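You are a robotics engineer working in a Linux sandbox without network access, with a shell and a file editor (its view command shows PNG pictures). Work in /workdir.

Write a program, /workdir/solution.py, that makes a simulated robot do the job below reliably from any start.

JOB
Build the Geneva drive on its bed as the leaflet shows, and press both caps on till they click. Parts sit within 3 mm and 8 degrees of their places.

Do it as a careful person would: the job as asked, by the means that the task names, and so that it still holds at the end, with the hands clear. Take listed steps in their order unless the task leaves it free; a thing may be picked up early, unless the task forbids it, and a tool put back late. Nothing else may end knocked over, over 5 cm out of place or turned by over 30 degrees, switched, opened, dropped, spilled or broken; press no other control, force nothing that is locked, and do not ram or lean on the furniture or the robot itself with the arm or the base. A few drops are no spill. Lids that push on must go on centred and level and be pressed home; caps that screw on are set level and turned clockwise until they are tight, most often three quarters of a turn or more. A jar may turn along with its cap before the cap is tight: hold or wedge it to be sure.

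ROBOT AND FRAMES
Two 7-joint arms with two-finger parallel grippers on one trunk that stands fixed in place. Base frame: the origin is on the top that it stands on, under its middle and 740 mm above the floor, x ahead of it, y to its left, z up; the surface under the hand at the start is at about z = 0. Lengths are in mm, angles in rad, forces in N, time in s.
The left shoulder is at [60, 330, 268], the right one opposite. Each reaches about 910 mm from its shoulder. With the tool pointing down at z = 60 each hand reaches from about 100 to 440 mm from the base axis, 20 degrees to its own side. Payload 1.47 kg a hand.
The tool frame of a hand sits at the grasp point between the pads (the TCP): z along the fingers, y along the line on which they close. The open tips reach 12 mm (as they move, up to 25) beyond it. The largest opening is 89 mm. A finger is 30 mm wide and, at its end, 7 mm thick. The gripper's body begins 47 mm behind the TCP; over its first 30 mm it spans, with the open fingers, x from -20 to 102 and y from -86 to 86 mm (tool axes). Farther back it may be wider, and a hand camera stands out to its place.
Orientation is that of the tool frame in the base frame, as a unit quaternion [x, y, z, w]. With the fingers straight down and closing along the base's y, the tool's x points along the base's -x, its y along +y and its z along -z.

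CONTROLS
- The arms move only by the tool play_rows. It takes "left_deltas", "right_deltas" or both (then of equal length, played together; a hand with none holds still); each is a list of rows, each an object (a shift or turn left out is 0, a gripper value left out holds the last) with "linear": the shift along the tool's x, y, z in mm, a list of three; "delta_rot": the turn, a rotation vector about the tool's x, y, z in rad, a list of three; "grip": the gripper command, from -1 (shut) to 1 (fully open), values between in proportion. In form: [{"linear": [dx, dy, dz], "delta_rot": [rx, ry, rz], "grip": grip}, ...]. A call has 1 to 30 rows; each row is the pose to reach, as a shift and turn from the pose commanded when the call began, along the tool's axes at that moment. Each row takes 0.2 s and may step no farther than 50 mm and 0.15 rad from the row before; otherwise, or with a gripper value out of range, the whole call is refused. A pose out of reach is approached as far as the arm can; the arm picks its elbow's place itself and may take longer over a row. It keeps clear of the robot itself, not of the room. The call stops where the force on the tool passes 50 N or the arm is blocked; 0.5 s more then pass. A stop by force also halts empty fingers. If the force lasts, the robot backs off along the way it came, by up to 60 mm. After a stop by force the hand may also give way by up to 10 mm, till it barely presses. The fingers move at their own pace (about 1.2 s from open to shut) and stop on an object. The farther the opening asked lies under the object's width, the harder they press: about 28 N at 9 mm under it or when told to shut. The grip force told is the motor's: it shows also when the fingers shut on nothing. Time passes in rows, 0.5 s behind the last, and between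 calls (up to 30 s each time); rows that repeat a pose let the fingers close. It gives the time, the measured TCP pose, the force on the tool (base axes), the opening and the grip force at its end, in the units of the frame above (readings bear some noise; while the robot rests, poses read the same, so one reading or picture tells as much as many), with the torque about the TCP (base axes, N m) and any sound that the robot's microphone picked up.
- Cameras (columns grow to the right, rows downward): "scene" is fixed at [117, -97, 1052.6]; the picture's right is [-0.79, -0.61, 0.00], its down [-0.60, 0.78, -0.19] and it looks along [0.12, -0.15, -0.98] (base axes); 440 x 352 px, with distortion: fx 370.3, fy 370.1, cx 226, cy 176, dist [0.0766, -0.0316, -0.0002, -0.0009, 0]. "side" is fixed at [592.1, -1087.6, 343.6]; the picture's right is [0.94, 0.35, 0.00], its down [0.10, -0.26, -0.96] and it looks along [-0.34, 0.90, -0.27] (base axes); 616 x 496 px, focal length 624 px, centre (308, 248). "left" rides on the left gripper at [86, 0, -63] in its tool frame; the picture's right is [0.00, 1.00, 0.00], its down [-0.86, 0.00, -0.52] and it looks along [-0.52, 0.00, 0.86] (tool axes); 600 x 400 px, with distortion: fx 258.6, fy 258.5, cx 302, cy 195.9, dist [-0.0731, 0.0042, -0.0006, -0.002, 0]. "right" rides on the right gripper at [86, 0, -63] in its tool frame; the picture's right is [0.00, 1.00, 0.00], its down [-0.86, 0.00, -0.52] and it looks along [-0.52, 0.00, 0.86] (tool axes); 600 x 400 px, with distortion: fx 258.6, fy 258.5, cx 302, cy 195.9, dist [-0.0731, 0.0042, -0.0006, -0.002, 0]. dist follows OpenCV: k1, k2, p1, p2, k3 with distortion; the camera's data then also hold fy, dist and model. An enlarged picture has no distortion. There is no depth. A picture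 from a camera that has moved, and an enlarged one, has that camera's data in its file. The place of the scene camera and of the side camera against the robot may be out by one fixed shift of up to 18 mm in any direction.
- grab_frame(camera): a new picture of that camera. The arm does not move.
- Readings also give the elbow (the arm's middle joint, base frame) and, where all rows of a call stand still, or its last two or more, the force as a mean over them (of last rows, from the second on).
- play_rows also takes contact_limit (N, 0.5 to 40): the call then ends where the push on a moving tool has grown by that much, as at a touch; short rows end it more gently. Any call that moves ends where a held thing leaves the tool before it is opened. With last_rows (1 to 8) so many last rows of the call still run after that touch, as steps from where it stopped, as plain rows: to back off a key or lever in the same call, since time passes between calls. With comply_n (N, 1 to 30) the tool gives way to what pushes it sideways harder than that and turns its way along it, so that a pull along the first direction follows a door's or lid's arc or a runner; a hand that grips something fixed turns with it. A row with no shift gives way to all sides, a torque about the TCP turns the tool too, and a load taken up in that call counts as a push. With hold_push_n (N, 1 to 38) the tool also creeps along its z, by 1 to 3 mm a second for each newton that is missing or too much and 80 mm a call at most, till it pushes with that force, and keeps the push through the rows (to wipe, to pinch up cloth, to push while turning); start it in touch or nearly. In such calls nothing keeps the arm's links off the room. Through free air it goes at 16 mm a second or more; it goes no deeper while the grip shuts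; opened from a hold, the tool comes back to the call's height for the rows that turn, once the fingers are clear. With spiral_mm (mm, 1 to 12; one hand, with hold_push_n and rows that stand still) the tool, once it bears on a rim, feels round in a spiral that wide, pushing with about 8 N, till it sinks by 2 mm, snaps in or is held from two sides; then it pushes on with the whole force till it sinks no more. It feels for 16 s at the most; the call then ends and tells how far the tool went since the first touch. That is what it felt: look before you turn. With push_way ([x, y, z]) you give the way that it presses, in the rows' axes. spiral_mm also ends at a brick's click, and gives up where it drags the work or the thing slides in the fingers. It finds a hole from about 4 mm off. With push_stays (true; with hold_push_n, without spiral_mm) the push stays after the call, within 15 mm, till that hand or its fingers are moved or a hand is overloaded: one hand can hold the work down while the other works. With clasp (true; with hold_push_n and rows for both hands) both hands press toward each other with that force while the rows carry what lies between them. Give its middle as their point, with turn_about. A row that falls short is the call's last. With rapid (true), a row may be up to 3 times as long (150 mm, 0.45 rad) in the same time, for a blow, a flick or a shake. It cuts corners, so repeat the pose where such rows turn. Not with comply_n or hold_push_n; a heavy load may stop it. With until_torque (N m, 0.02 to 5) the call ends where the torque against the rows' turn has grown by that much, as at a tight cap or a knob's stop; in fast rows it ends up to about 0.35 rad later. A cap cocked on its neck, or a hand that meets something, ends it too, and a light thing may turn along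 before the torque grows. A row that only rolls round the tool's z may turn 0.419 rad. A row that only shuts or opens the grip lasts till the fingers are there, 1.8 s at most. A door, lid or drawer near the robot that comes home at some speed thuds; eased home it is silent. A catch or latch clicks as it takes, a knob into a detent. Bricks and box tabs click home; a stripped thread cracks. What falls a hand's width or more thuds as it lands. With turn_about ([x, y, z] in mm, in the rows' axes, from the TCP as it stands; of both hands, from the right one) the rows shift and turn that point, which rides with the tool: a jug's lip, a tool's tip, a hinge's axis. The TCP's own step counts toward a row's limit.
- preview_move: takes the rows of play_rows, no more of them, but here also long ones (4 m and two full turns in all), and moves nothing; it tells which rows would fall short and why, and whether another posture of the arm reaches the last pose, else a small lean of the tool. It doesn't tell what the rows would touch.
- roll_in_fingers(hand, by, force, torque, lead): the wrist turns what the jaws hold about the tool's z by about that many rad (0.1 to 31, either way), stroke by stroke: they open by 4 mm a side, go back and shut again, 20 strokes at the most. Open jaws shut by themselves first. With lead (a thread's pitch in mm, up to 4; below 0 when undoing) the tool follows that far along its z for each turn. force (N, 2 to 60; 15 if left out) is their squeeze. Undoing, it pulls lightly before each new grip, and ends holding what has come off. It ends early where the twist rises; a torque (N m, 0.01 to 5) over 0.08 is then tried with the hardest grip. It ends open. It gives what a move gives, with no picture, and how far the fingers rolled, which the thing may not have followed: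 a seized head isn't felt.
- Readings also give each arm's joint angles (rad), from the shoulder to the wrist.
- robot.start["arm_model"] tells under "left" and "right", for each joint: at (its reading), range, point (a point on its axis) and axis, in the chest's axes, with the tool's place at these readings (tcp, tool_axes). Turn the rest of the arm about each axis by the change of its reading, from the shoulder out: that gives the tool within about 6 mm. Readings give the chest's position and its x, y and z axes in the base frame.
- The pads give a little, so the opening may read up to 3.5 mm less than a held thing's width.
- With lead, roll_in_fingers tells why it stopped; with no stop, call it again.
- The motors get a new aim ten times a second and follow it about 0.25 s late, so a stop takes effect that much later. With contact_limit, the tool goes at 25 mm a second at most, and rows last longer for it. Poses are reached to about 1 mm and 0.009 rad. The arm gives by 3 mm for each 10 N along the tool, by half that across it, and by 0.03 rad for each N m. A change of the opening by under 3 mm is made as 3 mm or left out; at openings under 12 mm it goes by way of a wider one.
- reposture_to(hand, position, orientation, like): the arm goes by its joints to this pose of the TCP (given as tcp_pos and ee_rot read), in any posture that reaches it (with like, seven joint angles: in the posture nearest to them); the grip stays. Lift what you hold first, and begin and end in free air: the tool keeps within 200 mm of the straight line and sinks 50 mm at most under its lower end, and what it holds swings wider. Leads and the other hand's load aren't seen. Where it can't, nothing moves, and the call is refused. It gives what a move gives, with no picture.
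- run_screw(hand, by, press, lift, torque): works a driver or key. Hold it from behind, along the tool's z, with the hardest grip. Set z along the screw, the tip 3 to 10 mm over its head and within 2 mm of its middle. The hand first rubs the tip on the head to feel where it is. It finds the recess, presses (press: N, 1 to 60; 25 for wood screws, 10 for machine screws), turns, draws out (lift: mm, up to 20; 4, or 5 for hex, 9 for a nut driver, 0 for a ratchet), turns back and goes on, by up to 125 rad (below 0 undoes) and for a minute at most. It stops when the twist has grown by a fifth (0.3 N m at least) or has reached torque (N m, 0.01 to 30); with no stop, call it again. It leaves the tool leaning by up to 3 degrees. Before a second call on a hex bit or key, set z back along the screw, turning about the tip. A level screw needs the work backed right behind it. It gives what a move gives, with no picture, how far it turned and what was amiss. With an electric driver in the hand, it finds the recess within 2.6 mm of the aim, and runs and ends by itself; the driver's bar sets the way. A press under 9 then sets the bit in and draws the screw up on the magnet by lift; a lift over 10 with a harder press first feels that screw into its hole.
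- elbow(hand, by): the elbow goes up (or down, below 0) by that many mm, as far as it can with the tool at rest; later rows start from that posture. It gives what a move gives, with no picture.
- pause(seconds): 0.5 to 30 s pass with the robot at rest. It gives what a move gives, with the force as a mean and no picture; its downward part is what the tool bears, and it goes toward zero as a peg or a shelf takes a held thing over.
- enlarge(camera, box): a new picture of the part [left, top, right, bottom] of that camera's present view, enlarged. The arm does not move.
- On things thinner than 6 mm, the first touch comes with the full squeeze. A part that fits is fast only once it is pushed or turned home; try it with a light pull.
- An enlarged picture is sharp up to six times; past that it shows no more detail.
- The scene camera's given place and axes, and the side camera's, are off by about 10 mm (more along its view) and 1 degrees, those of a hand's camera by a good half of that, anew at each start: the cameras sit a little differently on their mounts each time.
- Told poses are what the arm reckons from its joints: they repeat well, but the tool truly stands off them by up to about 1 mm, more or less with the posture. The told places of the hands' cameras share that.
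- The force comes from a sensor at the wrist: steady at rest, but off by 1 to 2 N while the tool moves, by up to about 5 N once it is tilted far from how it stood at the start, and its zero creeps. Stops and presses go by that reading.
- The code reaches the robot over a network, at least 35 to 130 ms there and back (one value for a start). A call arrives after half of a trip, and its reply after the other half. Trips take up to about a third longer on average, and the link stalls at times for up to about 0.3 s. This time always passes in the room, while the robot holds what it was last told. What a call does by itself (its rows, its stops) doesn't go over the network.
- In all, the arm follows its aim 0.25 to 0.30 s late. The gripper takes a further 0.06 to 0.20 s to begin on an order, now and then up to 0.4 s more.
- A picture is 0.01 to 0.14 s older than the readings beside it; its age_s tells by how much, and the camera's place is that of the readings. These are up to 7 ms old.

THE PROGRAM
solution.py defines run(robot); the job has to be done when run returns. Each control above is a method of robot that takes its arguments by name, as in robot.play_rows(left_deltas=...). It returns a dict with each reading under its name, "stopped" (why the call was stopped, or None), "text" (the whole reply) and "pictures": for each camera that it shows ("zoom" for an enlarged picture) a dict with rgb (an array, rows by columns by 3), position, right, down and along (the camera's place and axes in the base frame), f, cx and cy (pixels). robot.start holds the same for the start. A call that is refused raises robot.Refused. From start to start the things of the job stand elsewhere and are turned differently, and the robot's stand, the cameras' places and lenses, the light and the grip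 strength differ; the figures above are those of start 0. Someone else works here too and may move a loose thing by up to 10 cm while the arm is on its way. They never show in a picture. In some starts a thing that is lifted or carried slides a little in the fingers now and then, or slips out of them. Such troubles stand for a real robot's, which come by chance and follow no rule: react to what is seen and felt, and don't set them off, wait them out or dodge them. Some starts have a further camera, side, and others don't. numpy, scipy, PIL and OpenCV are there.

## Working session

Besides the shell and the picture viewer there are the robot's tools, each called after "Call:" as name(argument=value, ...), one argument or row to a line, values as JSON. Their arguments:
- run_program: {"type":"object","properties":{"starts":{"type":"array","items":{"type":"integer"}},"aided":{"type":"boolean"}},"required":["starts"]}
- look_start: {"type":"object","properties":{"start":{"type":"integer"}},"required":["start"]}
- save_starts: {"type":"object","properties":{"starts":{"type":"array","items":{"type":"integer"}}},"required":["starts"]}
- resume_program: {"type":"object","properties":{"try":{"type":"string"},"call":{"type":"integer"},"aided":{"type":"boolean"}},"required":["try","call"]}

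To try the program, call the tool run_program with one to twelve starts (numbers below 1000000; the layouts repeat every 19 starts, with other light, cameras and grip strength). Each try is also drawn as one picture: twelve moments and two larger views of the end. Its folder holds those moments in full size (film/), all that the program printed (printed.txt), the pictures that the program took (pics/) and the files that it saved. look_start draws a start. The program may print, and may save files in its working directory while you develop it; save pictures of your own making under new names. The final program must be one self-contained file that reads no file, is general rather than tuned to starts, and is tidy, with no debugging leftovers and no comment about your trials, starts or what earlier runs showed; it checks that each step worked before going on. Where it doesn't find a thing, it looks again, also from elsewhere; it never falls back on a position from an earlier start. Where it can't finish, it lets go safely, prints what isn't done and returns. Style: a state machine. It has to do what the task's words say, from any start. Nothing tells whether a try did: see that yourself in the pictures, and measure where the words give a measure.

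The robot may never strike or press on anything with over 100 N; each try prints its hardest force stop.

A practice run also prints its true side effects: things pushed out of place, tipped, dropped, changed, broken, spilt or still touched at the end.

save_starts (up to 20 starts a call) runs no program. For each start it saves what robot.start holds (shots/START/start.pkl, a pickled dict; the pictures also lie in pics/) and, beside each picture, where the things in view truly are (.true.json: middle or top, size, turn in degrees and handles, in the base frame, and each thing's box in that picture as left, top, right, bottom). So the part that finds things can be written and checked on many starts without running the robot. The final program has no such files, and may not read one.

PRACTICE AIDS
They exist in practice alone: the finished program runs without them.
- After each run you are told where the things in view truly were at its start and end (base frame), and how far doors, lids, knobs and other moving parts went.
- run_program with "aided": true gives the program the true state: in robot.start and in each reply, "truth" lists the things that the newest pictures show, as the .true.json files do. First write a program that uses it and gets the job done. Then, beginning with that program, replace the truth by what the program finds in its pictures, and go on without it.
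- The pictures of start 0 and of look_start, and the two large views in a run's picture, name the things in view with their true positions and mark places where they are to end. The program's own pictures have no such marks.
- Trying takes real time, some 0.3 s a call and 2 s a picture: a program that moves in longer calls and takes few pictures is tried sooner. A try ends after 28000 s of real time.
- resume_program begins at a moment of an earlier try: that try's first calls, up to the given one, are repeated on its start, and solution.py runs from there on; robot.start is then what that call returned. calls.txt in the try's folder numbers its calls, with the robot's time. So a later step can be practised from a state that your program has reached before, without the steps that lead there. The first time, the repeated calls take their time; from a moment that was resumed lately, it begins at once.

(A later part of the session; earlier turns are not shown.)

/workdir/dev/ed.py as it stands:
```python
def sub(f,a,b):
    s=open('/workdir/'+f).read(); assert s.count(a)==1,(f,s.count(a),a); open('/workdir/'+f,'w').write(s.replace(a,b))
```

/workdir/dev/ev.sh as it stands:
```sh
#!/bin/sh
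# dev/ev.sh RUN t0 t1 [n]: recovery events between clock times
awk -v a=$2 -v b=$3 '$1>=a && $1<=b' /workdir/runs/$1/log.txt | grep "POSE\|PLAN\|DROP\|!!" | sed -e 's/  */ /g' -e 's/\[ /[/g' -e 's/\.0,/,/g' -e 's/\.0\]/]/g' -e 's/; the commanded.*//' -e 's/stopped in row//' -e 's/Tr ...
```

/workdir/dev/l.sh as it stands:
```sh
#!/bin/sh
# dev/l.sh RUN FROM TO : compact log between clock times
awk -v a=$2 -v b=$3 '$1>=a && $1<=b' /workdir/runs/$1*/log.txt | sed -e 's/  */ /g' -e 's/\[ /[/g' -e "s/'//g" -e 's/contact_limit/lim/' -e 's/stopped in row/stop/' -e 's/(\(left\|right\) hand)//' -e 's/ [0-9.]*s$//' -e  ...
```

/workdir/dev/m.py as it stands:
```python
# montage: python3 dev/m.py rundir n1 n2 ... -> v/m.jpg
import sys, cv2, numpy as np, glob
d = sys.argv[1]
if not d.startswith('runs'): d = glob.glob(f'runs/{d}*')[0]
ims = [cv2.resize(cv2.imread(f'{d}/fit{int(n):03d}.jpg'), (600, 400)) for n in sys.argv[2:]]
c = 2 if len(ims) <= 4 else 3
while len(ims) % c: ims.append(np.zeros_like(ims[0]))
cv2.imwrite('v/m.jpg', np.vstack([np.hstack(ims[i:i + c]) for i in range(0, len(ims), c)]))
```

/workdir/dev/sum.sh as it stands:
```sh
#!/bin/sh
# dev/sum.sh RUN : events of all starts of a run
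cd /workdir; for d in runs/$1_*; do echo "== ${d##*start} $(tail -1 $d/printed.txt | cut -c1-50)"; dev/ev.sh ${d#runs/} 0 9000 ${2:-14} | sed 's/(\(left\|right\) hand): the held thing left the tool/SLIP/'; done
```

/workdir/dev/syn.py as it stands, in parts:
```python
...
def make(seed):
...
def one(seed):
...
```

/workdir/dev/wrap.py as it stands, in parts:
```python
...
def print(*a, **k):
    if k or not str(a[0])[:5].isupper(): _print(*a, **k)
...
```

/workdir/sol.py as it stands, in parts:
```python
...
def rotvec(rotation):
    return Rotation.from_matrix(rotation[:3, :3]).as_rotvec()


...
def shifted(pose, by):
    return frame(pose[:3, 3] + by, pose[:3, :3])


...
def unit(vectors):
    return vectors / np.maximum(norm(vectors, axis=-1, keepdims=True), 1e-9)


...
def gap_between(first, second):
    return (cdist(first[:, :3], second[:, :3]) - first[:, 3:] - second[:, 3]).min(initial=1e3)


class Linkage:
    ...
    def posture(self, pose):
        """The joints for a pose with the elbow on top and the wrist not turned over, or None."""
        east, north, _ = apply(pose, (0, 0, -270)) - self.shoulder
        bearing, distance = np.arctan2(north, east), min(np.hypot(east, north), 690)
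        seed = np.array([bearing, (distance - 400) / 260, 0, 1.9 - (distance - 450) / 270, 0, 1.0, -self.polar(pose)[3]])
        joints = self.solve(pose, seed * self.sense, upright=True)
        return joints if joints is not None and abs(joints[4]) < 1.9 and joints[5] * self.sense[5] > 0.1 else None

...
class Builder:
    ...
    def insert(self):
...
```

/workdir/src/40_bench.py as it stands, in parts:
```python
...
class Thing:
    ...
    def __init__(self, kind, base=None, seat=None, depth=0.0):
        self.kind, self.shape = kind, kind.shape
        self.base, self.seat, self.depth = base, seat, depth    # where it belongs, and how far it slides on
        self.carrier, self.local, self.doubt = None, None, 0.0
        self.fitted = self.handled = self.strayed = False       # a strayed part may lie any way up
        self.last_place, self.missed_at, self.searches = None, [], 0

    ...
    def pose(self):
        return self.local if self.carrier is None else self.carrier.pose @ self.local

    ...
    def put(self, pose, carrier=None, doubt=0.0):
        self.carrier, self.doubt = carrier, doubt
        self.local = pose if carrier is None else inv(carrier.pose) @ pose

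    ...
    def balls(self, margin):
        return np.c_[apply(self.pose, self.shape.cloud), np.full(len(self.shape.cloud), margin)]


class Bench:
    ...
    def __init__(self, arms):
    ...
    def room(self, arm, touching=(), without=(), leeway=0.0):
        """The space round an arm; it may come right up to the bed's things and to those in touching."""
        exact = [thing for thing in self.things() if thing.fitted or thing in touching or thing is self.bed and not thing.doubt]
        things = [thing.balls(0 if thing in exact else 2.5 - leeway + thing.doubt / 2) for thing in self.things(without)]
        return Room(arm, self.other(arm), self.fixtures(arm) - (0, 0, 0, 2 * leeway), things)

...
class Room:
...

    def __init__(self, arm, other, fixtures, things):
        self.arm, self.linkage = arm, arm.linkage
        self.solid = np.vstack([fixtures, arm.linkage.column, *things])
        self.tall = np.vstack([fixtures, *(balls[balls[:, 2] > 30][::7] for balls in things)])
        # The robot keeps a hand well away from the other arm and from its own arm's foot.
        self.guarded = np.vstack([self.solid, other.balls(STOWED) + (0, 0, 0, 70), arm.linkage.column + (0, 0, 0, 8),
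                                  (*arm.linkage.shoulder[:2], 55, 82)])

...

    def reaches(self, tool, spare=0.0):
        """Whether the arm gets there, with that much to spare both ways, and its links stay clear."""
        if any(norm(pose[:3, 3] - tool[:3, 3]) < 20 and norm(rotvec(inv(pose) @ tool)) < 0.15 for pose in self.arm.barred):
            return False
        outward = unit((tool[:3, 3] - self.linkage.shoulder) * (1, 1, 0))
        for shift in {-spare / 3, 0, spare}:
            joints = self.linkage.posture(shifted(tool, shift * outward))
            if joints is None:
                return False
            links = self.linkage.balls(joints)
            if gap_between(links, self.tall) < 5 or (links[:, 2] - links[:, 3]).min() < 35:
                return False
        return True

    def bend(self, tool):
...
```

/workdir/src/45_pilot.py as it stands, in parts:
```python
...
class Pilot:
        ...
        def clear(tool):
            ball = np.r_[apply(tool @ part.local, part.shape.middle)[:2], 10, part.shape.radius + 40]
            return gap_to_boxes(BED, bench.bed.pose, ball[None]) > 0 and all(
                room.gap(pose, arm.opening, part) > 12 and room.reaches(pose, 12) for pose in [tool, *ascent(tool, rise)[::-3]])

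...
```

```bash
cd /workdir; python3 - <<'EOF'
import sys; sys.path.insert(0,'dev')
from ed import sub
sub('src/40_bench.py','(0, 0, 0, 2 * leeway), things)','(0, 0, 0, 2 * leeway), things, 12 - 3 * leeway)')
sub('src/40_bench.py','''    def __init__(self, arm, other, fixtures, things):
        self.arm, self.linkage = arm, arm.linkage
''','''    def __init__(self, arm, other, fixtures, things, spare):
        self.arm, self.linkage, self.spare = arm, arm.linkage, spare
''')
sub('src/40_bench.py','''    def reaches(self, tool, spare=0.0):
        """Whether the arm gets there, with that much to spare both ways, and its links stay clear."""
        if any(norm(pose[:3, 3] - tool[:3, 3]) < 20 and norm(rotvec(inv(pose) @ tool)) < 0.15 for pose in self.arm.barred):
            return False
        outward = unit((tool[:3, 3] - self.linkage.shoulder) * (1, 1, 0))
        for shift in {-spare / 3, 0, spare}:
            joints = self.linkage.posture(shifted(tool, shift * outward))
            if joints is None:
                return False
            links = self.linkage.balls(joints)
            if gap_between(links, self.tall) < 5 or (links[:, 2] - links[:, 3]).min() < 35:
                return False
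        return True
''','''    def reaches(self, tool):
        """Whether the arm gets there, and its links stay clear."""
        if any(norm(pose[:3, 3] - tool[:3, 3]) < 20 and norm(rotvec(inv(pose) @ tool)) < 0.15 for pose in self.arm.barred):
            return False
        joints = self.linkage.posture(tool)
        if joints is None:
            return False
        links = self.linkage.balls(joints)
        return gap_between(links, self.tall) >= 5 and (links[:, 2] - links[:, 3]).min() >= 35

    def reaches_easily(self, tool):
        """Whether it does so with some reach to spare, both inward and outward."""
        outward = unit((tool[:3, 3] - self.linkage.shoulder) * (1, 1, 0))
        return all(self.reaches(shifted(tool, shift * outward)) for shift in (0, self.spare, -self.spare / 3))
''')
EOF
sed -i -E 's/reaches\((\w+), 12\)/reaches_easily(\1)/g' src/40_bench.py src/45_pilot.py; grep -n "reaches" src/*.py | cut -c1-170; ./dbuild.sh; cat > dev/t1.py <<'EOF'
from syn import *
for s in (15,49,100): print(one(s))
B,arms=make(100)
for p in B.parts[:8]: p.put(p.home,p.base); p.fitted=True
print(B.bed.pose[:2,3],[p.middle for p in B.parts[8:]])
EOF
python3 dev/t1.py
```

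```text
src/40_bench.py:190:    def reaches(self, tool):
src/40_bench.py:200:    def reaches_easily(self, tool):
src/40_bench.py:203:        return all(self.reaches(shifted(tool, shift * outward)) for shift in (0, self.spare, -self.spare / 3))
src/40_bench.py:212:        if wrist > 2.7 or self.gap(tool, opening) < 0.5 or not (self.reaches_easily(tool) and self.reaches_easily(above)):
src/40_bench.py:220:        ends = [(pose[:3, 3], self.gap(pose, opening, held) - 0.5, self.reaches(pose)) for pose in (here, goal)]
src/40_bench.py:225:                    and (self.reaches(pose) or not all(end[2] for end in near)))
src/45_pilot.py:70:                room.gap(pose, arm.opening, part) > 12 and room.reaches_easily(pose) for pose in [tool, *ascent(tool, rise)[::-3]])
src/45_pilot.py:100:                    and room.gap(pose, WIDEST) > 15 and room.reaches_easily(pose) and room.bend(pose) > 0.4)
(15, array([479., -25.]), 168, ['star [868  -3]lT'])
(49, array([470.,   7.]), -88, ['star [872  -5]lT', 'handl[ 40 -76]l^228'])
(100, array([ 327., -247.]), -41, ['cap[ 148 -296]:NONE'])
[ 326.88 -247.23] [array([ 147.57, -296.08,    7.5 ]), array([ 535.05, -585.51,    7.5 ])]
```

```bash
cd /workdir; python3 -c "import solution"; rm -f log.txt
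```

```text
(no output)
```

Call:
run_program(
  starts=[144,145,146,147,148,149,150,151,152,153,154,155],
  aided=true,
)

```text
start 144: the program ran to its end; ended at 563 s after 452 calls; force stops 0; side effects: none; picture: runs/036_start144/film.png
truly, at the start (base frame, mm): drive bed middle [583.0, 37.0, 38.0], turned 90.0 degrees; short collar middle [423.0, -135.0, 4.0], turned 56.0 degrees; tall collar middle [726.0, 30.0, 9.0], turned 136.0 degrees; crank wheel middle [271.0, 122.0, 22.0], turned 167.0 degrees; pin roller middle [169.0, -94.0, 5.0], turned 60.0 degrees; star wheel middle [848.0, -32.0, 17.0], turned -142.0 degrees; crank handle middle [370.0, -32.0, 20.0], turned 142.0 degrees; index dial middle [491.0, -125.0, 5.0], turned 153.0 degrees; dial pointer middle [410.0, 107.0, 34.0], turned 29.0 degrees; post cap middle [736.0, -154.0, 8.0], turned -3.0 degrees; post cap middle [474.0, -16.0, 8.0], turned -66.0 degrees; pointer block middle [409.0, 106.0, 11.0], turned 29.0 degrees; leaflet middle [612.0, 282.0, 133.0], turned -5.0 degrees
truly, at the end (base frame, mm): drive bed middle [583.0, 37.0, 38.0], turned 90.0 degrees; short collar middle [583.0, -15.0, 19.0], turned 49.0 degrees; tall collar middle [583.0, 54.0, 24.0], turned 105.0 degrees; crank wheel middle [583.0, -15.0, 45.0], turned -90.0 degrees; pin roller middle [584.0, -51.0, 36.0], turned 50.0 degrees; star wheel middle [583.0, 54.0, 49.0], turned -90.0 degrees; crank handle middle [583.0, -29.0, 76.0], turned -90.0 degrees; index dial middle [583.0, 54.0, 61.0], turned 151.0 degrees; dial pointer middle [583.0, 106.0, 41.0], turned 91.0 degrees; post cap middle [583.0, 55.0, 74.0], turned -2.0 degrees; post cap middle [583.0, -15.0, 74.0],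 turned -98.0 degrees
The Geneva drive is built.

start 145: the program ran to its end; ended at 528 s after 444 calls; force stops 0; side effects: none; picture: runs/036_start145/film.png
truly, at the start (base frame, mm): drive bed middle [348.0, -275.0, 38.0], turned -39.0 degrees; short collar middle [177.0, -125.0, 4.0], turned 12.0 degrees; tall collar middle [438.0, -172.0, 9.0], turned -60.0 degrees; crank wheel middle [166.0, 35.0, 22.0], turned 25.0 degrees; pin roller middle [86.0, -215.0, 5.0], turned -117.0 degrees; star wheel middle [585.0, -396.0, 17.0], turned 166.0 degrees; crank handle middle [405.0, -72.0, 20.0], turned 123.0 degrees; index dial middle [381.0, -541.0, 5.0], turned 132.0 degrees; dial pointer middle [292.0, -28.0, 33.0], turned -65.0 degrees; post cap middle [251.0, -379.0, 8.0], turned -178.0 degrees; post cap middle [235.0, -431.0, 8.0], turned 42.0 degrees; leaflet middle [552.0, -7.0, 133.0], turned -46.0 degrees; pointer block middle [291.0, -26.0, 11.0], turned -65.0 degrees; leaflet middle [779.0, 213.0, 133.0], turned 135.0 degrees
truly, at the end (base frame, mm): drive bed middle [348.0, -275.0, 38.0], turned -39.0 degrees; short collar middle [307.0, -242.0, 19.0], turned -31.0 degrees; tall collar middle [361.0, -286.0, 24.0], turned -64.0 degrees; crank wheel middle [307.0, -242.0, 45.0], turned 141.0 degrees; pin roller middle [280.0, -219.0, 36.0], turned 142.0 degrees; star wheel middle [361.0, -286.0, 49.0], turned 141.0 degrees; crank handle middle [296.0, -233.0, 76.0], turned 141.0 degrees; index dial middle [362.0, -286.0, 61.0], turned 141.0 degrees; dial pointer middle [402.0, -318.0, 41.0], turned -39.0 degrees; post cap middle [307.0, -242.0, 74.0], turned 164.0 degrees; post cap middle [362.0, -286.0, 74.0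], turned 66.0 degrees
The Geneva drive is built.

start 146: the program ran to its end; ended at 514 s after 407 calls; force stops 0; side effects: none; picture: runs/036_start146/film.png
truly, at the start (base frame, mm): drive bed middle [316.0, -228.0, 38.0], turned -44.0 degrees; short collar middle [353.0, -77.0, 4.0], turned 91.0 degrees; tall collar middle [408.0, -411.0, 9.0], turned -27.0 degrees; crank wheel middle [202.0, -347.0, 22.0], turned 51.0 degrees; pin roller middle [245.0, -73.0, 5.0], turned 177.0 degrees; star wheel middle [484.0, -329.0, 17.0], turned -33.0 degrees; crank handle middle [139.0, -98.0, 20.0], turned 143.0 degrees; index dial middle [521.0, -199.0, 5.0], turned 125.0 degrees; dial pointer middle [156.0, 10.0, 34.0], turned -36.0 degrees; post cap middle [443.0, -131.0, 8.0], turned 95.0 degrees; post cap middle [459.0, -448.0, 8.0], turned -37.0 degrees; leaflet middle [517.0, 13.0, 133.0], turned -44.0 degrees
truly, at the end (base frame, mm): drive bed middle [316.0, -228.0, 38.0], turned -44.0 degrees; short collar middle [279.0, -191.0, 19.0], turned 89.0 degrees; tall collar middle [329.0, -240.0, 24.0], turned -15.0 degrees; crank wheel middle [279.0, -192.0, 45.0], turned 135.0 degrees; pin roller middle [254.0, -167.0, 36.0], turned 74.0 degrees; star wheel middle [329.0, -241.0, 49.0], turned -44.0 degrees; crank handle middle [270.0, -182.0, 76.0], turned 135.0 degrees; index dial middle [329.0, -241.0, 61.0], turned -104.0 degrees; dial pointer middle [366.0, -277.0, 41.0], turned -44.0 degrees; post cap middle [279.0, -192.0, 74.0], turned 83.0 degrees; post cap middle [329.0, -241.0, 74.0], turned -22.0 degrees
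The Geneva drive is built.

start 147: the program ran to its end; ended at 811 s after 651 calls; force stops 0; side effects: none; picture: runs/036_start147/film.png
truly, at the start (base frame, mm): drive bed middle [330.0, -370.0, 38.0], turned 120.0 degrees; short collar middle [266.0, 134.0, 4.0], turned -169.0 degrees; tall collar middle [561.0, -151.0, 9.0], turned 132.0 degrees; crank wheel middle [-40.0, -214.0, 22.0], turned -51.0 degrees; pin roller middle [326.0, -20.0, 5.0], turned 95.0 degrees; star wheel middle [505.0, -270.0, 17.0], turned -52.0 degrees; crank handle middle [111.0, -17.0, 20.0], turned 168.0 degrees; index dial middle [409.0, -45.0, 5.0], turned 119.0 degrees; dial pointer middle [212.0, 60.0, 33.0], turned -65.0 degrees; post cap middle [261.0, -166.0, 8.0], turned -128.0 degrees; post cap middle [478.0, -449.0, 8.0], turned 127.0 degrees; leaflet middle [518.0, 98.0, 133.0], turned -48.0 degrees; pointer block middle [212.0, 61.0, 11.0], turned -65.0 degrees
truly, at the end (base frame, mm): drive bed middle [328.0, -370.0, 38.0], turned 121.0 degrees; short collar middle [355.0, -415.0, 19.0], turned 109.0 degrees; tall collar middle [318.0, -355.0, 24.0], turned -155.0 degrees; crank wheel middle [355.0, -415.0, 45.0], turned -58.0 degrees; pin roller middle [373.0, -444.0, 36.0], turned -13.0 degrees; star wheel middle [318.0, -355.0, 49.0], turned -58.0 degrees; crank handle middle [362.0, -426.0, 76.0], turned -58.0 degrees; index dial middle [318.0, -355.0, 61.0], turned 122.0 degrees; dial pointer middle [291.0, -311.0, 41.0], turned 121.0 degrees; post cap middle [355.0, -415.0, 74.0], turned 142.0 degrees; post cap middle [318.0, -355.0, 74.0], turned 126.0 degrees
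The Geneva drive is built.

start 148: the program ran to its end; ended at 701 s after 523 calls; force stops 0; side effects: none; picture: runs/036_start148/film.png
truly, at the start (base frame, mm): drive bed middle [418.0, -176.0, 38.0], turned 141.0 degrees; short collar middle [213.0, -67.0, 4.0], turned 154.0 degrees; tall collar middle [653.0, 98.0, 9.0], turned 89.0 degrees; crank wheel middle [63.0, 146.0, 22.0], turned -60.0 degrees; pin roller middle [250.0, -23.0, 5.0], turned -119.0 degrees; star wheel middle [630.0, -97.0, 17.0], turned -106.0 degrees; crank handle middle [32.0, -90.0, 20.0], turned 22.0 degrees; index dial middle [338.0, 75.0, 5.0], turned 89.0 degrees; dial pointer middle [192.0, 145.0, 34.0], turned -19.0 degrees; post cap middle [760.0, 50.0, 8.0], turned -96.0 degrees; post cap middle [764.0, -146.0, 8.0], turned 61.0 degrees; leaflet middle [374.0, 351.0, 133.0], turned 1.0 degrees; pointer block middle [191.0, 146.0, 11.0], turned -19.0 degrees
truly, at the end (base frame, mm): drive bed middle [419.0, -176.0, 38.0], turned 141.0 degrees; short collar middle [459.0, -208.0, 19.0], turned 115.0 degrees; tall collar middle [405.0, -164.0, 24.0], turned 5.0 degrees; crank wheel middle [459.0, -208.0, 45.0], turned -38.0 degrees; pin roller middle [487.0, -230.0, 36.0], turned 149.0 degrees; star wheel middle [405.0, -164.0, 49.0], turned -99.0 degrees; crank handle middle [470.0, -217.0, 76.0], turned -38.0 degrees; index dial middle [405.0, -164.0, 61.0], turned 81.0 degrees; dial pointer middle [364.0, -132.0, 41.0], turned 141.0 degrees; post cap middle [404.0, -165.0, 74.0], turned -47.0 degrees; post cap middle [459.0, -208.0, 74.0], turned 7.0 degrees
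The Geneva drive is built.

start 149: the program ran to its end; ended at 734 s after 560 calls; force stops 0; side effects: none; picture: runs/036_start149/film.png
truly, at the start (base frame, mm): drive bed middle [498.0, -33.0, 38.0], turned 9.0 degrees; short collar middle [460.0, -201.0, 4.0], turned -126.0 degrees; tall collar middle [486.0, 177.0, 9.0], turned 162.0 degrees; crank wheel middle [177.0, -31.0, 22.0], turned 80.0 degrees; pin roller middle [198.0, 72.0, 5.0], turned -31.0 degrees; star wheel middle [742.0, -30.0, 17.0], turned -99.0 degrees; crank handle middle [366.0, -238.0, 20.0], turned 164.0 degrees; index dial middle [555.0, 118.0, 5.0], turned -87.0 degrees; dial pointer middle [393.0, 152.0, 34.0], turned -7.0 degrees; post cap middle [726.0, -146.0, 8.0], turned 72.0 degrees; post cap middle [614.0, -156.0, 8.0], turned -103.0 degrees; pointer block middle [392.0, 152.0, 11.0], turned -7.0 degrees; leaflet middle [531.0, 342.0, 133.0], turned 3.0 degrees
truly, at the end (base frame, mm): drive bed middle [498.0, -33.0, 38.0], turned 9.0 degrees; short collar middle [446.0, -42.0, 19.0], turned -118.0 degrees; tall collar middle [515.0, -30.0, 24.0], turned 151.0 degrees; crank wheel middle [447.0, -42.0, 45.0], turned -171.0 degrees; pin roller middle [412.0, -47.0, 36.0], turned -94.0 degrees; star wheel middle [515.0, -30.0, 49.0], turned -110.0 degrees; crank handle middle [433.0, -44.0, 76.0], turned -171.0 degrees; index dial middle [515.0, -30.0, 61.0], turned -110.0 degrees; dial pointer middle [566.0, -22.0, 41.0], turned 9.0 degrees; post cap middle [446.0, -42.0, 74.0], turned 71.0 degrees; post cap middle [515.0, -30.0, 74.0], turned -121.0 degrees
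The Geneva drive is built.

start 150: the program ran to its end; ended at 518 s after 436 calls; force stops 0; side effects: none; picture: runs/036_start150/film.png
truly, at the start (base frame, mm): drive bed middle [494.0, -196.0, 38.0], turned -11.0 degrees; short collar middle [435.0, 21.0, 4.0], turned 84.0 degrees; tall collar middle [455.0, 159.0, 9.0], turned -11.0 degrees; crank wheel middle [253.0, 54.0, 22.0], turned -107.0 degrees; pin roller middle [350.0, 61.0, 5.0], turned 32.0 degrees; star wheel middle [810.0, 41.0, 17.0], turned 92.0 degrees; crank handle middle [190.0, 163.0, 20.0], turned -97.0 degrees; index dial middle [535.0, -1.0, 5.0], turned 55.0 degrees; dial pointer middle [380.0, 134.0, 34.0], turned 4.0 degrees; post cap middle [562.0, 155.0, 8.0], turned -174.0 degrees; post cap middle [693.0, -144.0, 8.0], turned 128.0 degrees; pointer block middle [378.0, 134.0, 11.0], turned 4.0 degrees; leaflet middle [605.0, 324.0, 133.0], turned 4.0 degrees
truly, at the end (base frame, mm): drive bed middle [494.0, -196.0, 38.0], turned -11.0 degrees; short collar middle [442.0, -186.0, 19.0], turned 64.0 degrees; tall collar middle [511.0, -199.0, 24.0], turned -8.0 degrees; crank wheel middle [443.0, -186.0, 45.0], turned 166.0 degrees; pin roller middle [409.0, -178.0, 36.0], turned -41.0 degrees; star wheel middle [512.0, -199.0, 49.0], turned 49.0 degrees; crank handle middle [430.0, -183.0, 76.0], turned 166.0 degrees; index dial middle [512.0, -199.0, 61.0], turned 49.0 degrees; dial pointer middle [562.0, -209.0, 41.0], turned -10.0 degrees; post cap middle [511.0, -199.0, 74.0], turned 176.0 degrees; post cap middle [442.0, -186.0, 74.0], turned 105.0 degrees
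The Geneva drive is built.

start 151: the program ran to its end; ended at 516 s after 427 calls; force stops 0; side effects: none; picture: runs/036_start151/film.png
truly, at the start (base frame, mm): drive bed middle [400.0, 5.0, 38.0], turned 0.0 degrees; short collar middle [423.0, 104.0, 4.0], turned 113.0 degrees; tall collar middle [388.0, -164.0, 9.0], turned 96.0 degrees; crank wheel middle [175.0, 34.0, 22.0], turned 60.0 degrees; pin roller middle [346.0, -94.0, 5.0], turned 175.0 degrees; star wheel middle [602.0, 112.0, 17.0], turned 100.0 degrees; crank handle middle [364.0, -244.0, 20.0], turned 88.0 degrees; index dial middle [423.0, 196.0, 5.0], turned 94.0 degrees; dial pointer middle [328.0, 181.0, 34.0], turned -21.0 degrees; post cap middle [696.0, -30.0, 8.0], turned -65.0 degrees; post cap middle [581.0, -81.0, 8.0], turned 78.0 degrees; leaflet middle [433.0, 346.0, 133.0], turned -2.0 degrees; pointer block middle [327.0, 181.0, 11.0], turned -21.0 degrees
truly, at the end (base frame, mm): drive bed middle [400.0, 5.0, 38.0], turned 0.0 degrees; short collar middle [348.0, 5.0, 19.0], turned 111.0 degrees; tall collar middle [418.0, 5.0, 24.0], turned 120.0 degrees; crank wheel middle [348.0, 5.0, 45.0], turned 179.0 degrees; pin roller middle [314.0, 6.0, 36.0], turned -136.0 degrees; star wheel middle [418.0, 5.0, 49.0], turned 120.0 degrees; crank handle middle [335.0, 5.0, 76.0], turned 179.0 degrees; index dial middle [419.0, 5.0, 61.0], turned 120.0 degrees; dial pointer middle [470.0, 5.0, 41.0], turned 0.0 degrees; post cap middle [348.0, 5.0, 74.0], turned -33.0 degrees; post cap middle [418.0, 5.0, 74.0], turned 71.0 degrees
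The Geneva drive is built.

start 152: the program ran to its end; ended at 508 s after 416 calls; force stops 0; side effects: none; picture: runs/036_start152/film.png
truly, at the start (base frame, mm): drive bed middle [322.0, -333.0, 38.0], turned -125.0 degrees; short collar middle [166.0, 140.0, 4.0], turned 165.0 degrees; tall collar middle [447.0, -77.0, 9.0], turned -101.0 degrees; crank wheel middle [173.0, -5.0, 22.0], turned -137.0 degrees; pin roller middle [291.0, -170.0, 5.0], turned 36.0 degrees; star wheel middle [564.0, -427.0, 17.0], turned -37.0 degrees; crank handle middle [103.0, -174.0, 20.0], turned -180.0 degrees; index dial middle [454.0, -214.0, 5.0], turned 61.0 degrees; dial pointer middle [339.0, 2.0, 33.0], turned -29.0 degrees; post cap middle [541.0, -214.0, 8.0], turned -89.0 degrees; post cap middle [454.0, -599.0, 8.0], turned -78.0 degrees; leaflet middle [588.0, 12.0, 133.0], turned -46.0 degrees; pointer block middle [337.0, 3.0, 11.0], turned -29.0 degrees
truly, at the end (base frame, mm): drive bed middle [322.0, -333.0, 38.0], turned -125.0 degrees; short collar middle [352.0, -290.0, 19.0], turned 160.0 degrees; tall collar middle [312.0, -348.0, 24.0], turned -101.0 degrees; crank wheel middle [352.0, -290.0, 45.0], turned 55.0 degrees; pin roller middle [372.0, -262.0, 36.0], turned 64.0 degrees; star wheel middle [312.0, -348.0, 49.0], turned -6.0 degrees; crank handle middle [360.0, -279.0, 76.0], turned 55.0 degrees; index dial middle [312.0, -348.0, 61.0], turned 55.0 degrees; dial pointer middle [282.0, -390.0, 41.0], turned -125.0 degrees; post cap middle [352.0, -290.0, 74.0], turned -63.0 degrees; post cap middle [312.0, -348.0, 74.0], turned -64.0 degrees
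The Geneva drive is built.

start 153: the program ran to its end; ended at 612 s after 470 calls; force stops 0; side effects: none; picture: runs/036_start153/film.png
truly, at the start (base frame, mm): drive bed middle [369.0, -357.0, 38.0], turned 49.0 degrees; short collar middle [56.0, -104.0, 4.0], turned 52.0 degrees; tall collar middle [559.0, -546.0, 9.0], turned -110.0 degrees; crank wheel middle [280.0, -97.0, 22.0], turned 94.0 degrees; pin roller middle [224.0, -314.0, 5.0], turned 168.0 degrees; star wheel middle [620.0, -368.0, 17.0], turned 125.0 degrees; crank handle middle [307.0, -226.0, 20.0], turned -29.0 degrees; index dial middle [404.0, -557.0, 5.0], turned -57.0 degrees; dial pointer middle [326.0, 17.0, 34.0], turned -40.0 degrees; post cap middle [504.0, -475.0, 8.0], turned 97.0 degrees; post cap middle [444.0, -458.0, 8.0], turned -12.0 degrees; leaflet middle [534.0, 46.0, 133.0], turned -48.0 degrees; pointer block middle [325.0, 18.0, 11.0], turned -40.0 degrees
truly, at the end (base frame, mm): drive bed middle [369.0, -357.0, 38.0], turned 49.0 degrees; short collar middle [336.0, -396.0, 19.0], turned 37.0 degrees; tall collar middle [381.0, -343.0, 24.0], turned -109.0 degrees; crank wheel middle [336.0, -396.0, 45.0], turned -130.0 degrees; pin roller middle [313.0, -423.0, 36.0], turned -153.0 degrees; star wheel middle [381.0, -343.0, 49.0], turned 109.0 degrees; crank handle middle [327.0, -407.0, 76.0], turned -130.0 degrees; index dial middle [381.0, -343.0, 61.0], turned -11.0 degrees; dial pointer middle [415.0, -304.0, 41.0], turned 49.0 degrees; post cap middle [381.0, -343.0, 74.0], turned 98.0 degrees; post cap middle [336.0, -396.0, 74.0], turned 39.0 degrees
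The Geneva drive is built.

start 154: the program ran to its end; ended at 682 s after 526 calls; force stops 0; side effects: none; picture: runs/036_start154/film.png
truly, at the start (base frame, mm): drive bed middle [330.0, -248.0, 38.0], turned 129.0 degrees; short collar middle [158.0, -332.0, 4.0], turned -101.0 degrees; tall collar middle [540.0, -550.0, 9.0], turned 115.0 degrees; crank wheel middle [124.0, 183.0, 22.0], turned 121.0 degrees; pin roller middle [223.0, -104.0, 5.0], turned 69.0 degrees; star wheel middle [594.0, -340.0, 17.0], turned -160.0 degrees; crank handle middle [166.0, -90.0, 20.0], turned 28.0 degrees; index dial middle [581.0, -175.0, 5.0], turned -44.0 degrees; dial pointer middle [434.0, -41.0, 34.0], turned -22.0 degrees; post cap middle [521.0, -437.0, 8.0], turned -168.0 degrees; post cap middle [385.0, -438.0, 8.0], turned 22.0 degrees; leaflet middle [567.0, 63.0, 133.0], turned -47.0 degrees; pointer block middle [433.0, -40.0, 11.0], turned -22.0 degrees
truly, at the end (base frame, mm): drive bed middle [330.0, -248.0, 38.0], turned 129.0 degrees; short collar middle [363.0, -288.0, 19.0], turned 135.0 degrees; tall collar middle [319.0, -234.0, 24.0], turned 137.0 degrees; crank wheel middle [363.0, -288.0, 45.0], turned -52.0 degrees; pin roller middle [384.0, -316.0, 36.0], turned 3.0 degrees; star wheel middle [319.0, -234.0, 49.0], turned -171.0 degrees; crank handle middle [371.0, -299.0, 76.0], turned -52.0 degrees; index dial middle [320.0, -233.0, 61.0], turned -51.0 degrees; dial pointer middle [287.0, -193.0, 41.0], turned 129.0 degrees; post cap middle [363.0, -288.0, 74.0], turned 177.0 degrees; post cap middle [319.0, -234.0, 74.0], turned 30.0 degrees
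The Geneva drive is built.

start 155: the program ran to its end; ended at 500 s after 424 calls; force stops 0; side effects: none; picture: runs/036_start155/film.png
truly, at the start (base frame, mm): drive bed middle [357.0, -209.0, 38.0], turned -45.0 degrees; short collar middle [238.0, 141.0, 4.0], turned 98.0 degrees; tall collar middle [237.0, -307.0, 9.0], turned -94.0 degrees; crank wheel middle [100.0, -154.0, 22.0], turned -145.0 degrees; pin roller middle [92.0, 124.0, 5.0], turned -66.0 degrees; star wheel middle [530.0, -321.0, 17.0], turned -45.0 degrees; crank handle middle [191.0, -234.0, 20.0], turned -23.0 degrees; index dial middle [254.0, -18.0, 5.0], turned -128.0 degrees; dial pointer middle [356.0, -3.0, 33.0], turned -30.0 degrees; post cap middle [411.0, -91.0, 8.0], turned -1.0 degrees; post cap middle [415.0, -537.0, 8.0], turned 176.0 degrees; leaflet middle [584.0, 12.0, 133.0], turned -40.0 degrees; pointer block middle [355.0, -2.0, 11.0], turned -30.0 degrees
truly, at the end (base frame, mm): drive bed middle [357.0, -209.0, 38.0], turned -45.0 degrees; short collar middle [320.0, -172.0, 19.0], turned 110.0 degrees; tall collar middle [370.0, -221.0, 24.0], turned -113.0 degrees; crank wheel middle [321.0, -172.0, 45.0], turned 134.0 degrees; pin roller middle [296.0, -147.0, 36.0], turned -154.0 degrees; star wheel middle [370.0, -222.0, 49.0], turned -45.0 degrees; crank handle middle [310.0, -161.0, 76.0], turned 134.0 degrees; index dial middle [370.0, -222.0, 61.0], turned -165.0 degrees; dial pointer middle [406.0, -258.0, 41.0], turned -45.0 degrees; post cap middle [320.0, -172.0, 74.0], turned -56.0 degrees; post cap middle [370.0, -221.0, 74.0], turned -152.0 degrees
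The Geneva drive is built.
```

```bash
cd /workdir; cp -r src src_036; dev/sum.sh 036
```

```text
== 144 The Geneva drive is built.
 117 #91 !! it has tipped in the fingers
== 145 The Geneva drive is built.
 133 #110 !!  3 SLIP
 155 #131 POSE30 tall collar 0.81 at [438. -171 8.5] tilt 0 true [([438, -171, 9], 0)]
== 146 The Geneva drive is built.
== 147 The Geneva drive is built.
 377 #298 !!  4 SLIP
 400 #319 POSE82 dial 0.77 at [416 -105 5. ] tilt 0 true [([417, -105, 5], 0)]
 531 #426 !! it stops 6 mm short
 629 #513 !! it doesn't go on
 716 #592 !! it is not seen in its place
 736 #608 POSE168 pointer 0.62 at [297 -318 48.7] tilt 34 true [([298, -317, 49], 35)]
== 148 The Geneva drive is built.
 165 #125 !! it is not in the hand
 187 #141 POSE32 tall collar 0.84 at [405 -164. 23.9] tilt 0 true [([405, -164, 24], 0)]
 352 #271 !! stopped SLIP
 378 #294 POSE73 handle 0.76 at [266 -116 12.5] tilt 96 true [([266, -117, 12], 96)]
 378 #294 PLAN  4 end tilt 63 part 33
 455 #339 POSE80 handle 0.77 at [253 -62 20. ] tilt 0 true [([253, -63, 20], 0)]
== 149 The Geneva drive is built.
 122 #96 !! it has tipped in the fingers
 216 #178 POSE42 crank wheel 0.72 at [93 -63 21.5] tilt 0 true [([94, -64, 22], 0)]
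 247 #189 !! it is not in the hand
 270 #211 POSE48 crank wheel 0.71 at [100 -51 21.5] tilt 0 true [([100, -52, 22], 0)]
 412 #318 !!  6 SLIP
 433 #338 POSE83 handle 0.78 at [525 -217 12.8] tilt 96 true [([525, -218, 12], 96)]
 433 #338 PLAN  4 end tilt 63 part 33
 502 #379 POSE90 handle 0.78 at [500 -219 20. ] tilt 0 true [([500, -220, 20], 0)]
== 150 The Geneva drive is built.
== 151 The Geneva drive is built.
 160 #128 POSE29 tall collar 0.78 at [341. -127 8.5] tilt 0 true [([341, -127, 9], 0)]
== 152 The Geneva drive is built.
== 153 The Geneva drive is built.
 258 #206 POSE51 roller 0.79 at [477 -388 5. ] tilt 0 true [([479, -388, 5], 0)]
 373 #294 POSE76 handle 0.74 at [216 -240 20. ] tilt 0 true [([218, -240, 20], 0)]
== 154 The Geneva drive is built.
 100 #78 !!  5 SLIP
 119 #93 POSE17 short collar 0.31 at [361 -288 56. ] tilt 89 true [([261, -304, 4], 0)]
 154 #115 POSE21 short collar 0.77 at [261 -303 4. ] tilt 0 true [([261, -304, 4], 0)]
 179 #127 !! it is not in the hand
 205 #151 POSE27 short collar 0.76 at [264. -301 4. ] tilt 0 true [([264, -302, 4], 0)]
== 155 The Geneva drive is built.
```

```bash
cd /workdir; dev/l.sh 036_start147 480 725 175 | sed 's/; the commanded.*//' | grep "pointer\|comply\|!!" | grep -v "ALIGN\|RECOVER\|CARRY" | cut -c1-150 | head -64
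```

```text
 483.1 #381 play r 15 [-0.4 -0.2 14.3] {comply_n: 1, lim: 8} p [286.3 -293.7 86.7] F [-0.6 0.2 0.8] o 12.0 stop 10 : LIMIT
 484.2 #383 fit101 pointer 0.75 moved [-0.8 1.4 -1.4] [1.9 1.1 -0.2] err [-1.7 1.6 -1.8] -0.4 tilt 2
 487.7 #386 play r 14 [-0.9 -0.2 13.7] {comply_n: 1, lim: 8} p [287. -294.6 88.8] F [-0.3 0.2 1.1] o 12.0 stop 8 : LIMIT
 488.8 #388 fit103 pointer 0.75 moved [-0.6 0.3 -0.6] [-0. 0.2 -0. ] err [-2.1 2. -2.2] 0.0 tilt 4
 492.6 #391 play r 14 [-0.8 -0.1 13.7] {comply_n: 1, lim: 8} p [287.6 -296.1 89.1] F [-0.4 0.3 0.8] o 12.0 stop 8 : LIMIT
 493.6 #393 fit105 pointer 0.74 moved [-0. 0.5 -0.4] [0.4 0.1 0. ] err [-2.4 2. -2.7] 0.1 tilt 4
 497.8 #396 play r 15 [-1. -0.1 14.6] {comply_n: 1, lim: 8} p [284.9 -292.1 86.7] F [-0.8 0.8 0.6] o 12.0 stop 10 : LIMIT
 499.1 #398 fit107 pointer 0.75 moved [-0.1 0.3 -0.2] [0.4 0.4 0.1] err [-2. 2.1 -2.5] 0.1 tilt 4
 503.0 #401 play r 14 [-1.1 -0.1 13.7] {comply_n: 1, lim: 8} p [285.5 -296.3 88.9] F [-0.4 0.2 1. ] o 12.0 stop 9 : LIMIT
 504.0 #403 fit109 pointer 0.71 moved [0.2 -0.1 -0.2] [0.1 0.2 -0.2] err [-1.6 2.7 -3.3] 0.1 tilt 5
 508.2 #406 play r 15 [-1.3 -0.2 14.1] {comply_n: 1, lim: 8} p [288.5 -293.7 88.7] F [-0.4 0.4 1.1] o 12.0 stop 9 : LIMIT
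 509.3 #408 fit111 pointer 0.71 moved [-0.6 0.4 -0.4] [0.8 0.6 0.1] err [-1.9 3.1 -2.9] 0.1 tilt 5
 513.4 #411 play r 15 [-1.4 -0.2 14. ] {comply_n: 1, lim: 8} p [289.2 -298.3 88.9] F [-0.6 0.3 0.7] o 12.0 stop 9 : LIMIT
 514.4 #413 fit113 pointer 0.72 moved [0. 0.1 0. ] [-0.2 -0.2 0. ] err [-2.9 2.8 -3.8] 0.1 tilt 6
 520.1 #416 play r 15 [-1.4 -0.2 14.3] {comply_n: 1, lim: 8} p [283.7 -290.2 80.2] F [-0.2 0.3 1.6] o 12.0 rel [-5.4 -0.1 4.8] [0. 0.2 -0.2]
 521.2 #417 play r 8 [-0.8 -0.1 7.8] {comply_n: 1, lim: 5} p [283.8 -290.3 80.2] F [0.1 0.4 0.9] o 12.0 stop 3 : LIMIT
 531.2 #426 fit115 pointer 0.71 moved [-1.7 6. -2.6] [14.6 7.1 3.2] err [-4.5 8.4 -5.1] -0.2 tilt 3
 531.2 #426 !! Trouble it stops 6.9 mm short
 541.4 #433 fit116 pointer 0.52 moved [-0.4 -3.3 -0.4] [-2.1 -0. -4.3] err [-3.1 4.6 -7.8] 0.7 tilt 19
 546.6 #438 fit118 pointer 0.70 moved [-0.6 2.9 -2.3] [4.4 0.5 -0.4] err [-4.6 7.2 -10.1] -0.3 tilt 18
 546.6 #439 INSERT pointer 
 551.6 #441 play r 14 [-5.7 -0.2 12.8] {comply_n: 1, lim: 8} p [281.3 -291.8 80. ] F [1.2 -0.8 1.2] o 12.0 rel [1.5 -1.5 4.6] [-0.3 -0.3 0.1]
 553.0 #442 play r 8 [-3.1 -0.1 6.9] {comply_n: 1, lim: 5} p [280.9 -292.4 77.6] F [0.7 -0.6 0.1] o 12.0 stop 4 : LIMIT
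 554.3 #443 RELEASE pointer 
 557.7 #445 CHECK pointer 
 559.8 #448 fit121 pointer 0.55 moved [2.3 -0.6 -1.1] [0.1 -0.2 -1.5] err [-4.4 6.6 -9.9] -1.2 tilt 34
 559.8 #448 CHOOSE pointer 
 591.9 #475 play r 10 [-0.2 0. 9.2] {comply_n: 1, lim: 15} p [354.3 -414.6 98.1] F [-2.4 1.5 8.3] o 20.0 rel [-0.4 0.2 6.5] [-0.2 0.1 0.3]
 597.1 #480 play r 10 [-0.1 0.1 9.3] {comply_n: 1, lim: 15} p [354.7 -415.2 98.7] F [-4.5 2.2 10.5] o 20.0 rel [-0.1 0.1 7.1] [0.6 0.1 -0.2]
 602.3 #485 play r 9 [-0.2 0.1 8.2] {comply_n: 1, lim: 15} p [354.7 -415.5 98.8] F [-3.7 3.5 9.2] o 20.0 rel [0.5 0.6 7.3] [-0.1 0.6 0.1]
 607.5 #490 play r 9 [-0.2 0. 8.6] {comply_n: 1, lim: 15} p [354.1 -414. 98.2] F [-2.5 -1. 7.4] o 20.0 rel [-0.7 -0.6 7. ] [0.1 -0.1 -0.2]
 612.8 #495 play r 9 [-0.2 0.1 8.1] {comply_n: 1, lim: 15} p [353.8 -415.8 98.8] F [-0.7 3.6 6.1] o 20.0 rel [0.1 1.2 7.7] [0.2 -0.2 -0. ]
 618.0 #500 play r 10 [-0.3 0.1 9.2] {comply_n: 1, lim: 15} p [355.1 -414.1 98.9] F [-2.6 -0.1 8.1] o 20.0 rel [-0.2 -1.2 7.6] [0.1 -0.1 0.1]
 623.1 #505 play r 9 [-0.2 0. 8.8] {comply_n: 1, lim: 15} p [358.4 -417.7 100.7] F [-2.2 0.8 12.3] o 19.6 rel [5. -0.8 9.5] [-0.3 -0. 0.1]
 628.0 #510 play r 7 [-0.5 0. 6.9] {comply_n: 1, lim: 15} p [352.2 -412.5 99. ] F [1.6 -0.6 4.2] o 19.6 rel [-2.1 -0.6 8.3] [-0. -0.1 -0.1]
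 629.0 #513 !! Trouble it doesnt go on
 642.8 #527 play r 7 [-0.5 0.1 6.6] {comply_n: 1, lim: 15} p [353.7 -414.2 98. ] F [-0.6 1.3 3. ] o 19.6 rel [0.3 -0.2 7. ] [0.2 0. 0.3]
 647.4 #532 play r 7 [-0.5 0. 6.6] {comply_n: 1, lim: 15} p [353.8 -414.2 98.1] F [-2.3 1.6 5.3] o 19.6 rel [0.3 -0.2 7. ] [0.1 0.3 -0.2]
 652.3 #537 play r 7 [-0.6 0. 6.9] {comply_n: 1, lim: 15} p [356.3 -416.1 100.7] F [-2.5 0.7 10.9] o 19.6 rel [3.6 -0.5 9.9] [-0.1 -0.1 -0.1]
 657.1 #542 play r 8 [-0.7 0.1 7. ] {comply_n: 1, lim: 15} p [352.7 -413.2 96.7] F [1.3 -0.5 1.1] o 19.6 rel [-0.8 -0. 6.2] [-0.1 -0.1 0.3]
 697.3 #574 play r 13 [-0.1 -0. 12.5] {comply_n: 1, lim: 15} p [318.1 -354.9 96.9] F [0.5 1.4 5.3] o 19.6 rel [0. 0.1 1.7] [0.2 -0.1 0. ]
 698.7 #575 play r 3 [-0. -0. 2.1] {comply_n: 1, lim: 5} p [318.1 -354.7 96.9] F [0.2 0.6 2.1] o 19.6 stop 3 : LIMIT
 716.4 #592 fit165 pointer 0.13 moved [0. -0.1 -0.2] [0.1 -0.1 -0.7] err [-6.9 5.9 -8.9] -1.9 tilt 35
 716.4 #592 !! Trouble it is not seen in its place
 719.8 #593 RELOCATE pointer 
 719.8 #593 CHOOSE pointer 
 719.8 #593 EXAMINE pointer 
```

```bash
cd /workdir; dev/l.sh 036_start147 455 483 175 | sed 's/; the commanded.*//' | grep "fit\|APPR" | cut -c1-150;  dev/l.sh 036_start147 560 600 175 | grep "fit" | cut -c1-150; python3 dev/m.py 036_start147 99 100 121 129
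```

```text
 460.7 #363 fit96 pointer 0.81 moved [0.4 0.4 0. ] [-0. 0. -0.2] err [0.2 0.4 0.5] 0.2 tilt 0
 474.0 #373 fit97 pointer 0.70 moved [-0.4 -0.1 0.5] [1.1 0.1 0.6] err [-0.6 -0.4 0.2] -0.1 tilt 1
 474.0 #374 fit98 bed 0.77 moved [-0.4 0. -0. ] [0. -0. 0.1] err [-0.5 0.1 1.5] 0.3 tilt 0
 479.0 #378 fit99 pointer 0.75 moved [-0.1 0.4 -0.5] [0.5 0.1 -0.1] err [-0.6 0.5 -0.3] -0.2 tilt 1
 479.0 #379 fit100 bed 0.69 moved [-0.2 -0.4 0. ] [-0. -0. -0.1] err [-0.7 -0.3 1.5] 0.3 tilt 0
 567.6 #454 fit122 cap 0.73 moved [3. -2.2 -0. ] [-0. 0. -2.8] err [-0.4 -0.3 -0.5] 0.0 tilt 0
 574.2 #458 fit123 cap 0.88 moved [0.6 -0.3 0. ] [-0. -0. -0.1] err [0.2 -0.6 -0.5] 0.0 tilt 0
 584.6 #467 fit124 cap 0.88 moved [-0.5 -0.1 3.4] [0.4 0.3 0.2] err [-0.5 -0.5 0.4] 0.0 tilt 0
 584.6 #468 fit125 bed 0.67 moved [-0.2 -0.1 0. ] [0. 0. 0.1] err [0.2 -0.3 1.5] 0.4 tilt 0
 587.7 #472 fit126 cap 0.84 moved [-0. -0.4 -0.2] [-0.2 0.1 0.2] err [-0.6 0.1 -0.4] 0.0 tilt 1
 587.7 #473 fit127 bed 0.66 moved [0.1 -0.1 0. ] [-0. 0. -0.1] err [0.3 -0.5 1.5] 0.3 tilt 0
 593.1 #477 fit128 cap 0.88 moved [0.1 -0.2 0. ] [0.1 0.1 0. ] err [-0.2 -0.2 0.2] 0.0 tilt 1
 593.1 #478 fit129 bed 0.66 moved [0.2 -0.2 0. ] [0. 0. -0.] err [-0.6 -0.7 1.5] 0.3 tilt 0
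 598.4 #482 fit130 cap 0.89 moved [0.2 0. 0. ] [0.1 0.1 1. ] err [-0.6 -0.5 0.2] 0.0 tilt 1
 598.4 #483 fit131 bed 0.67 moved [-0.1 0.1 0. ] [0. 0. 0.] err [-0.7 -0.6 1.5] 0.4 tilt 0
```

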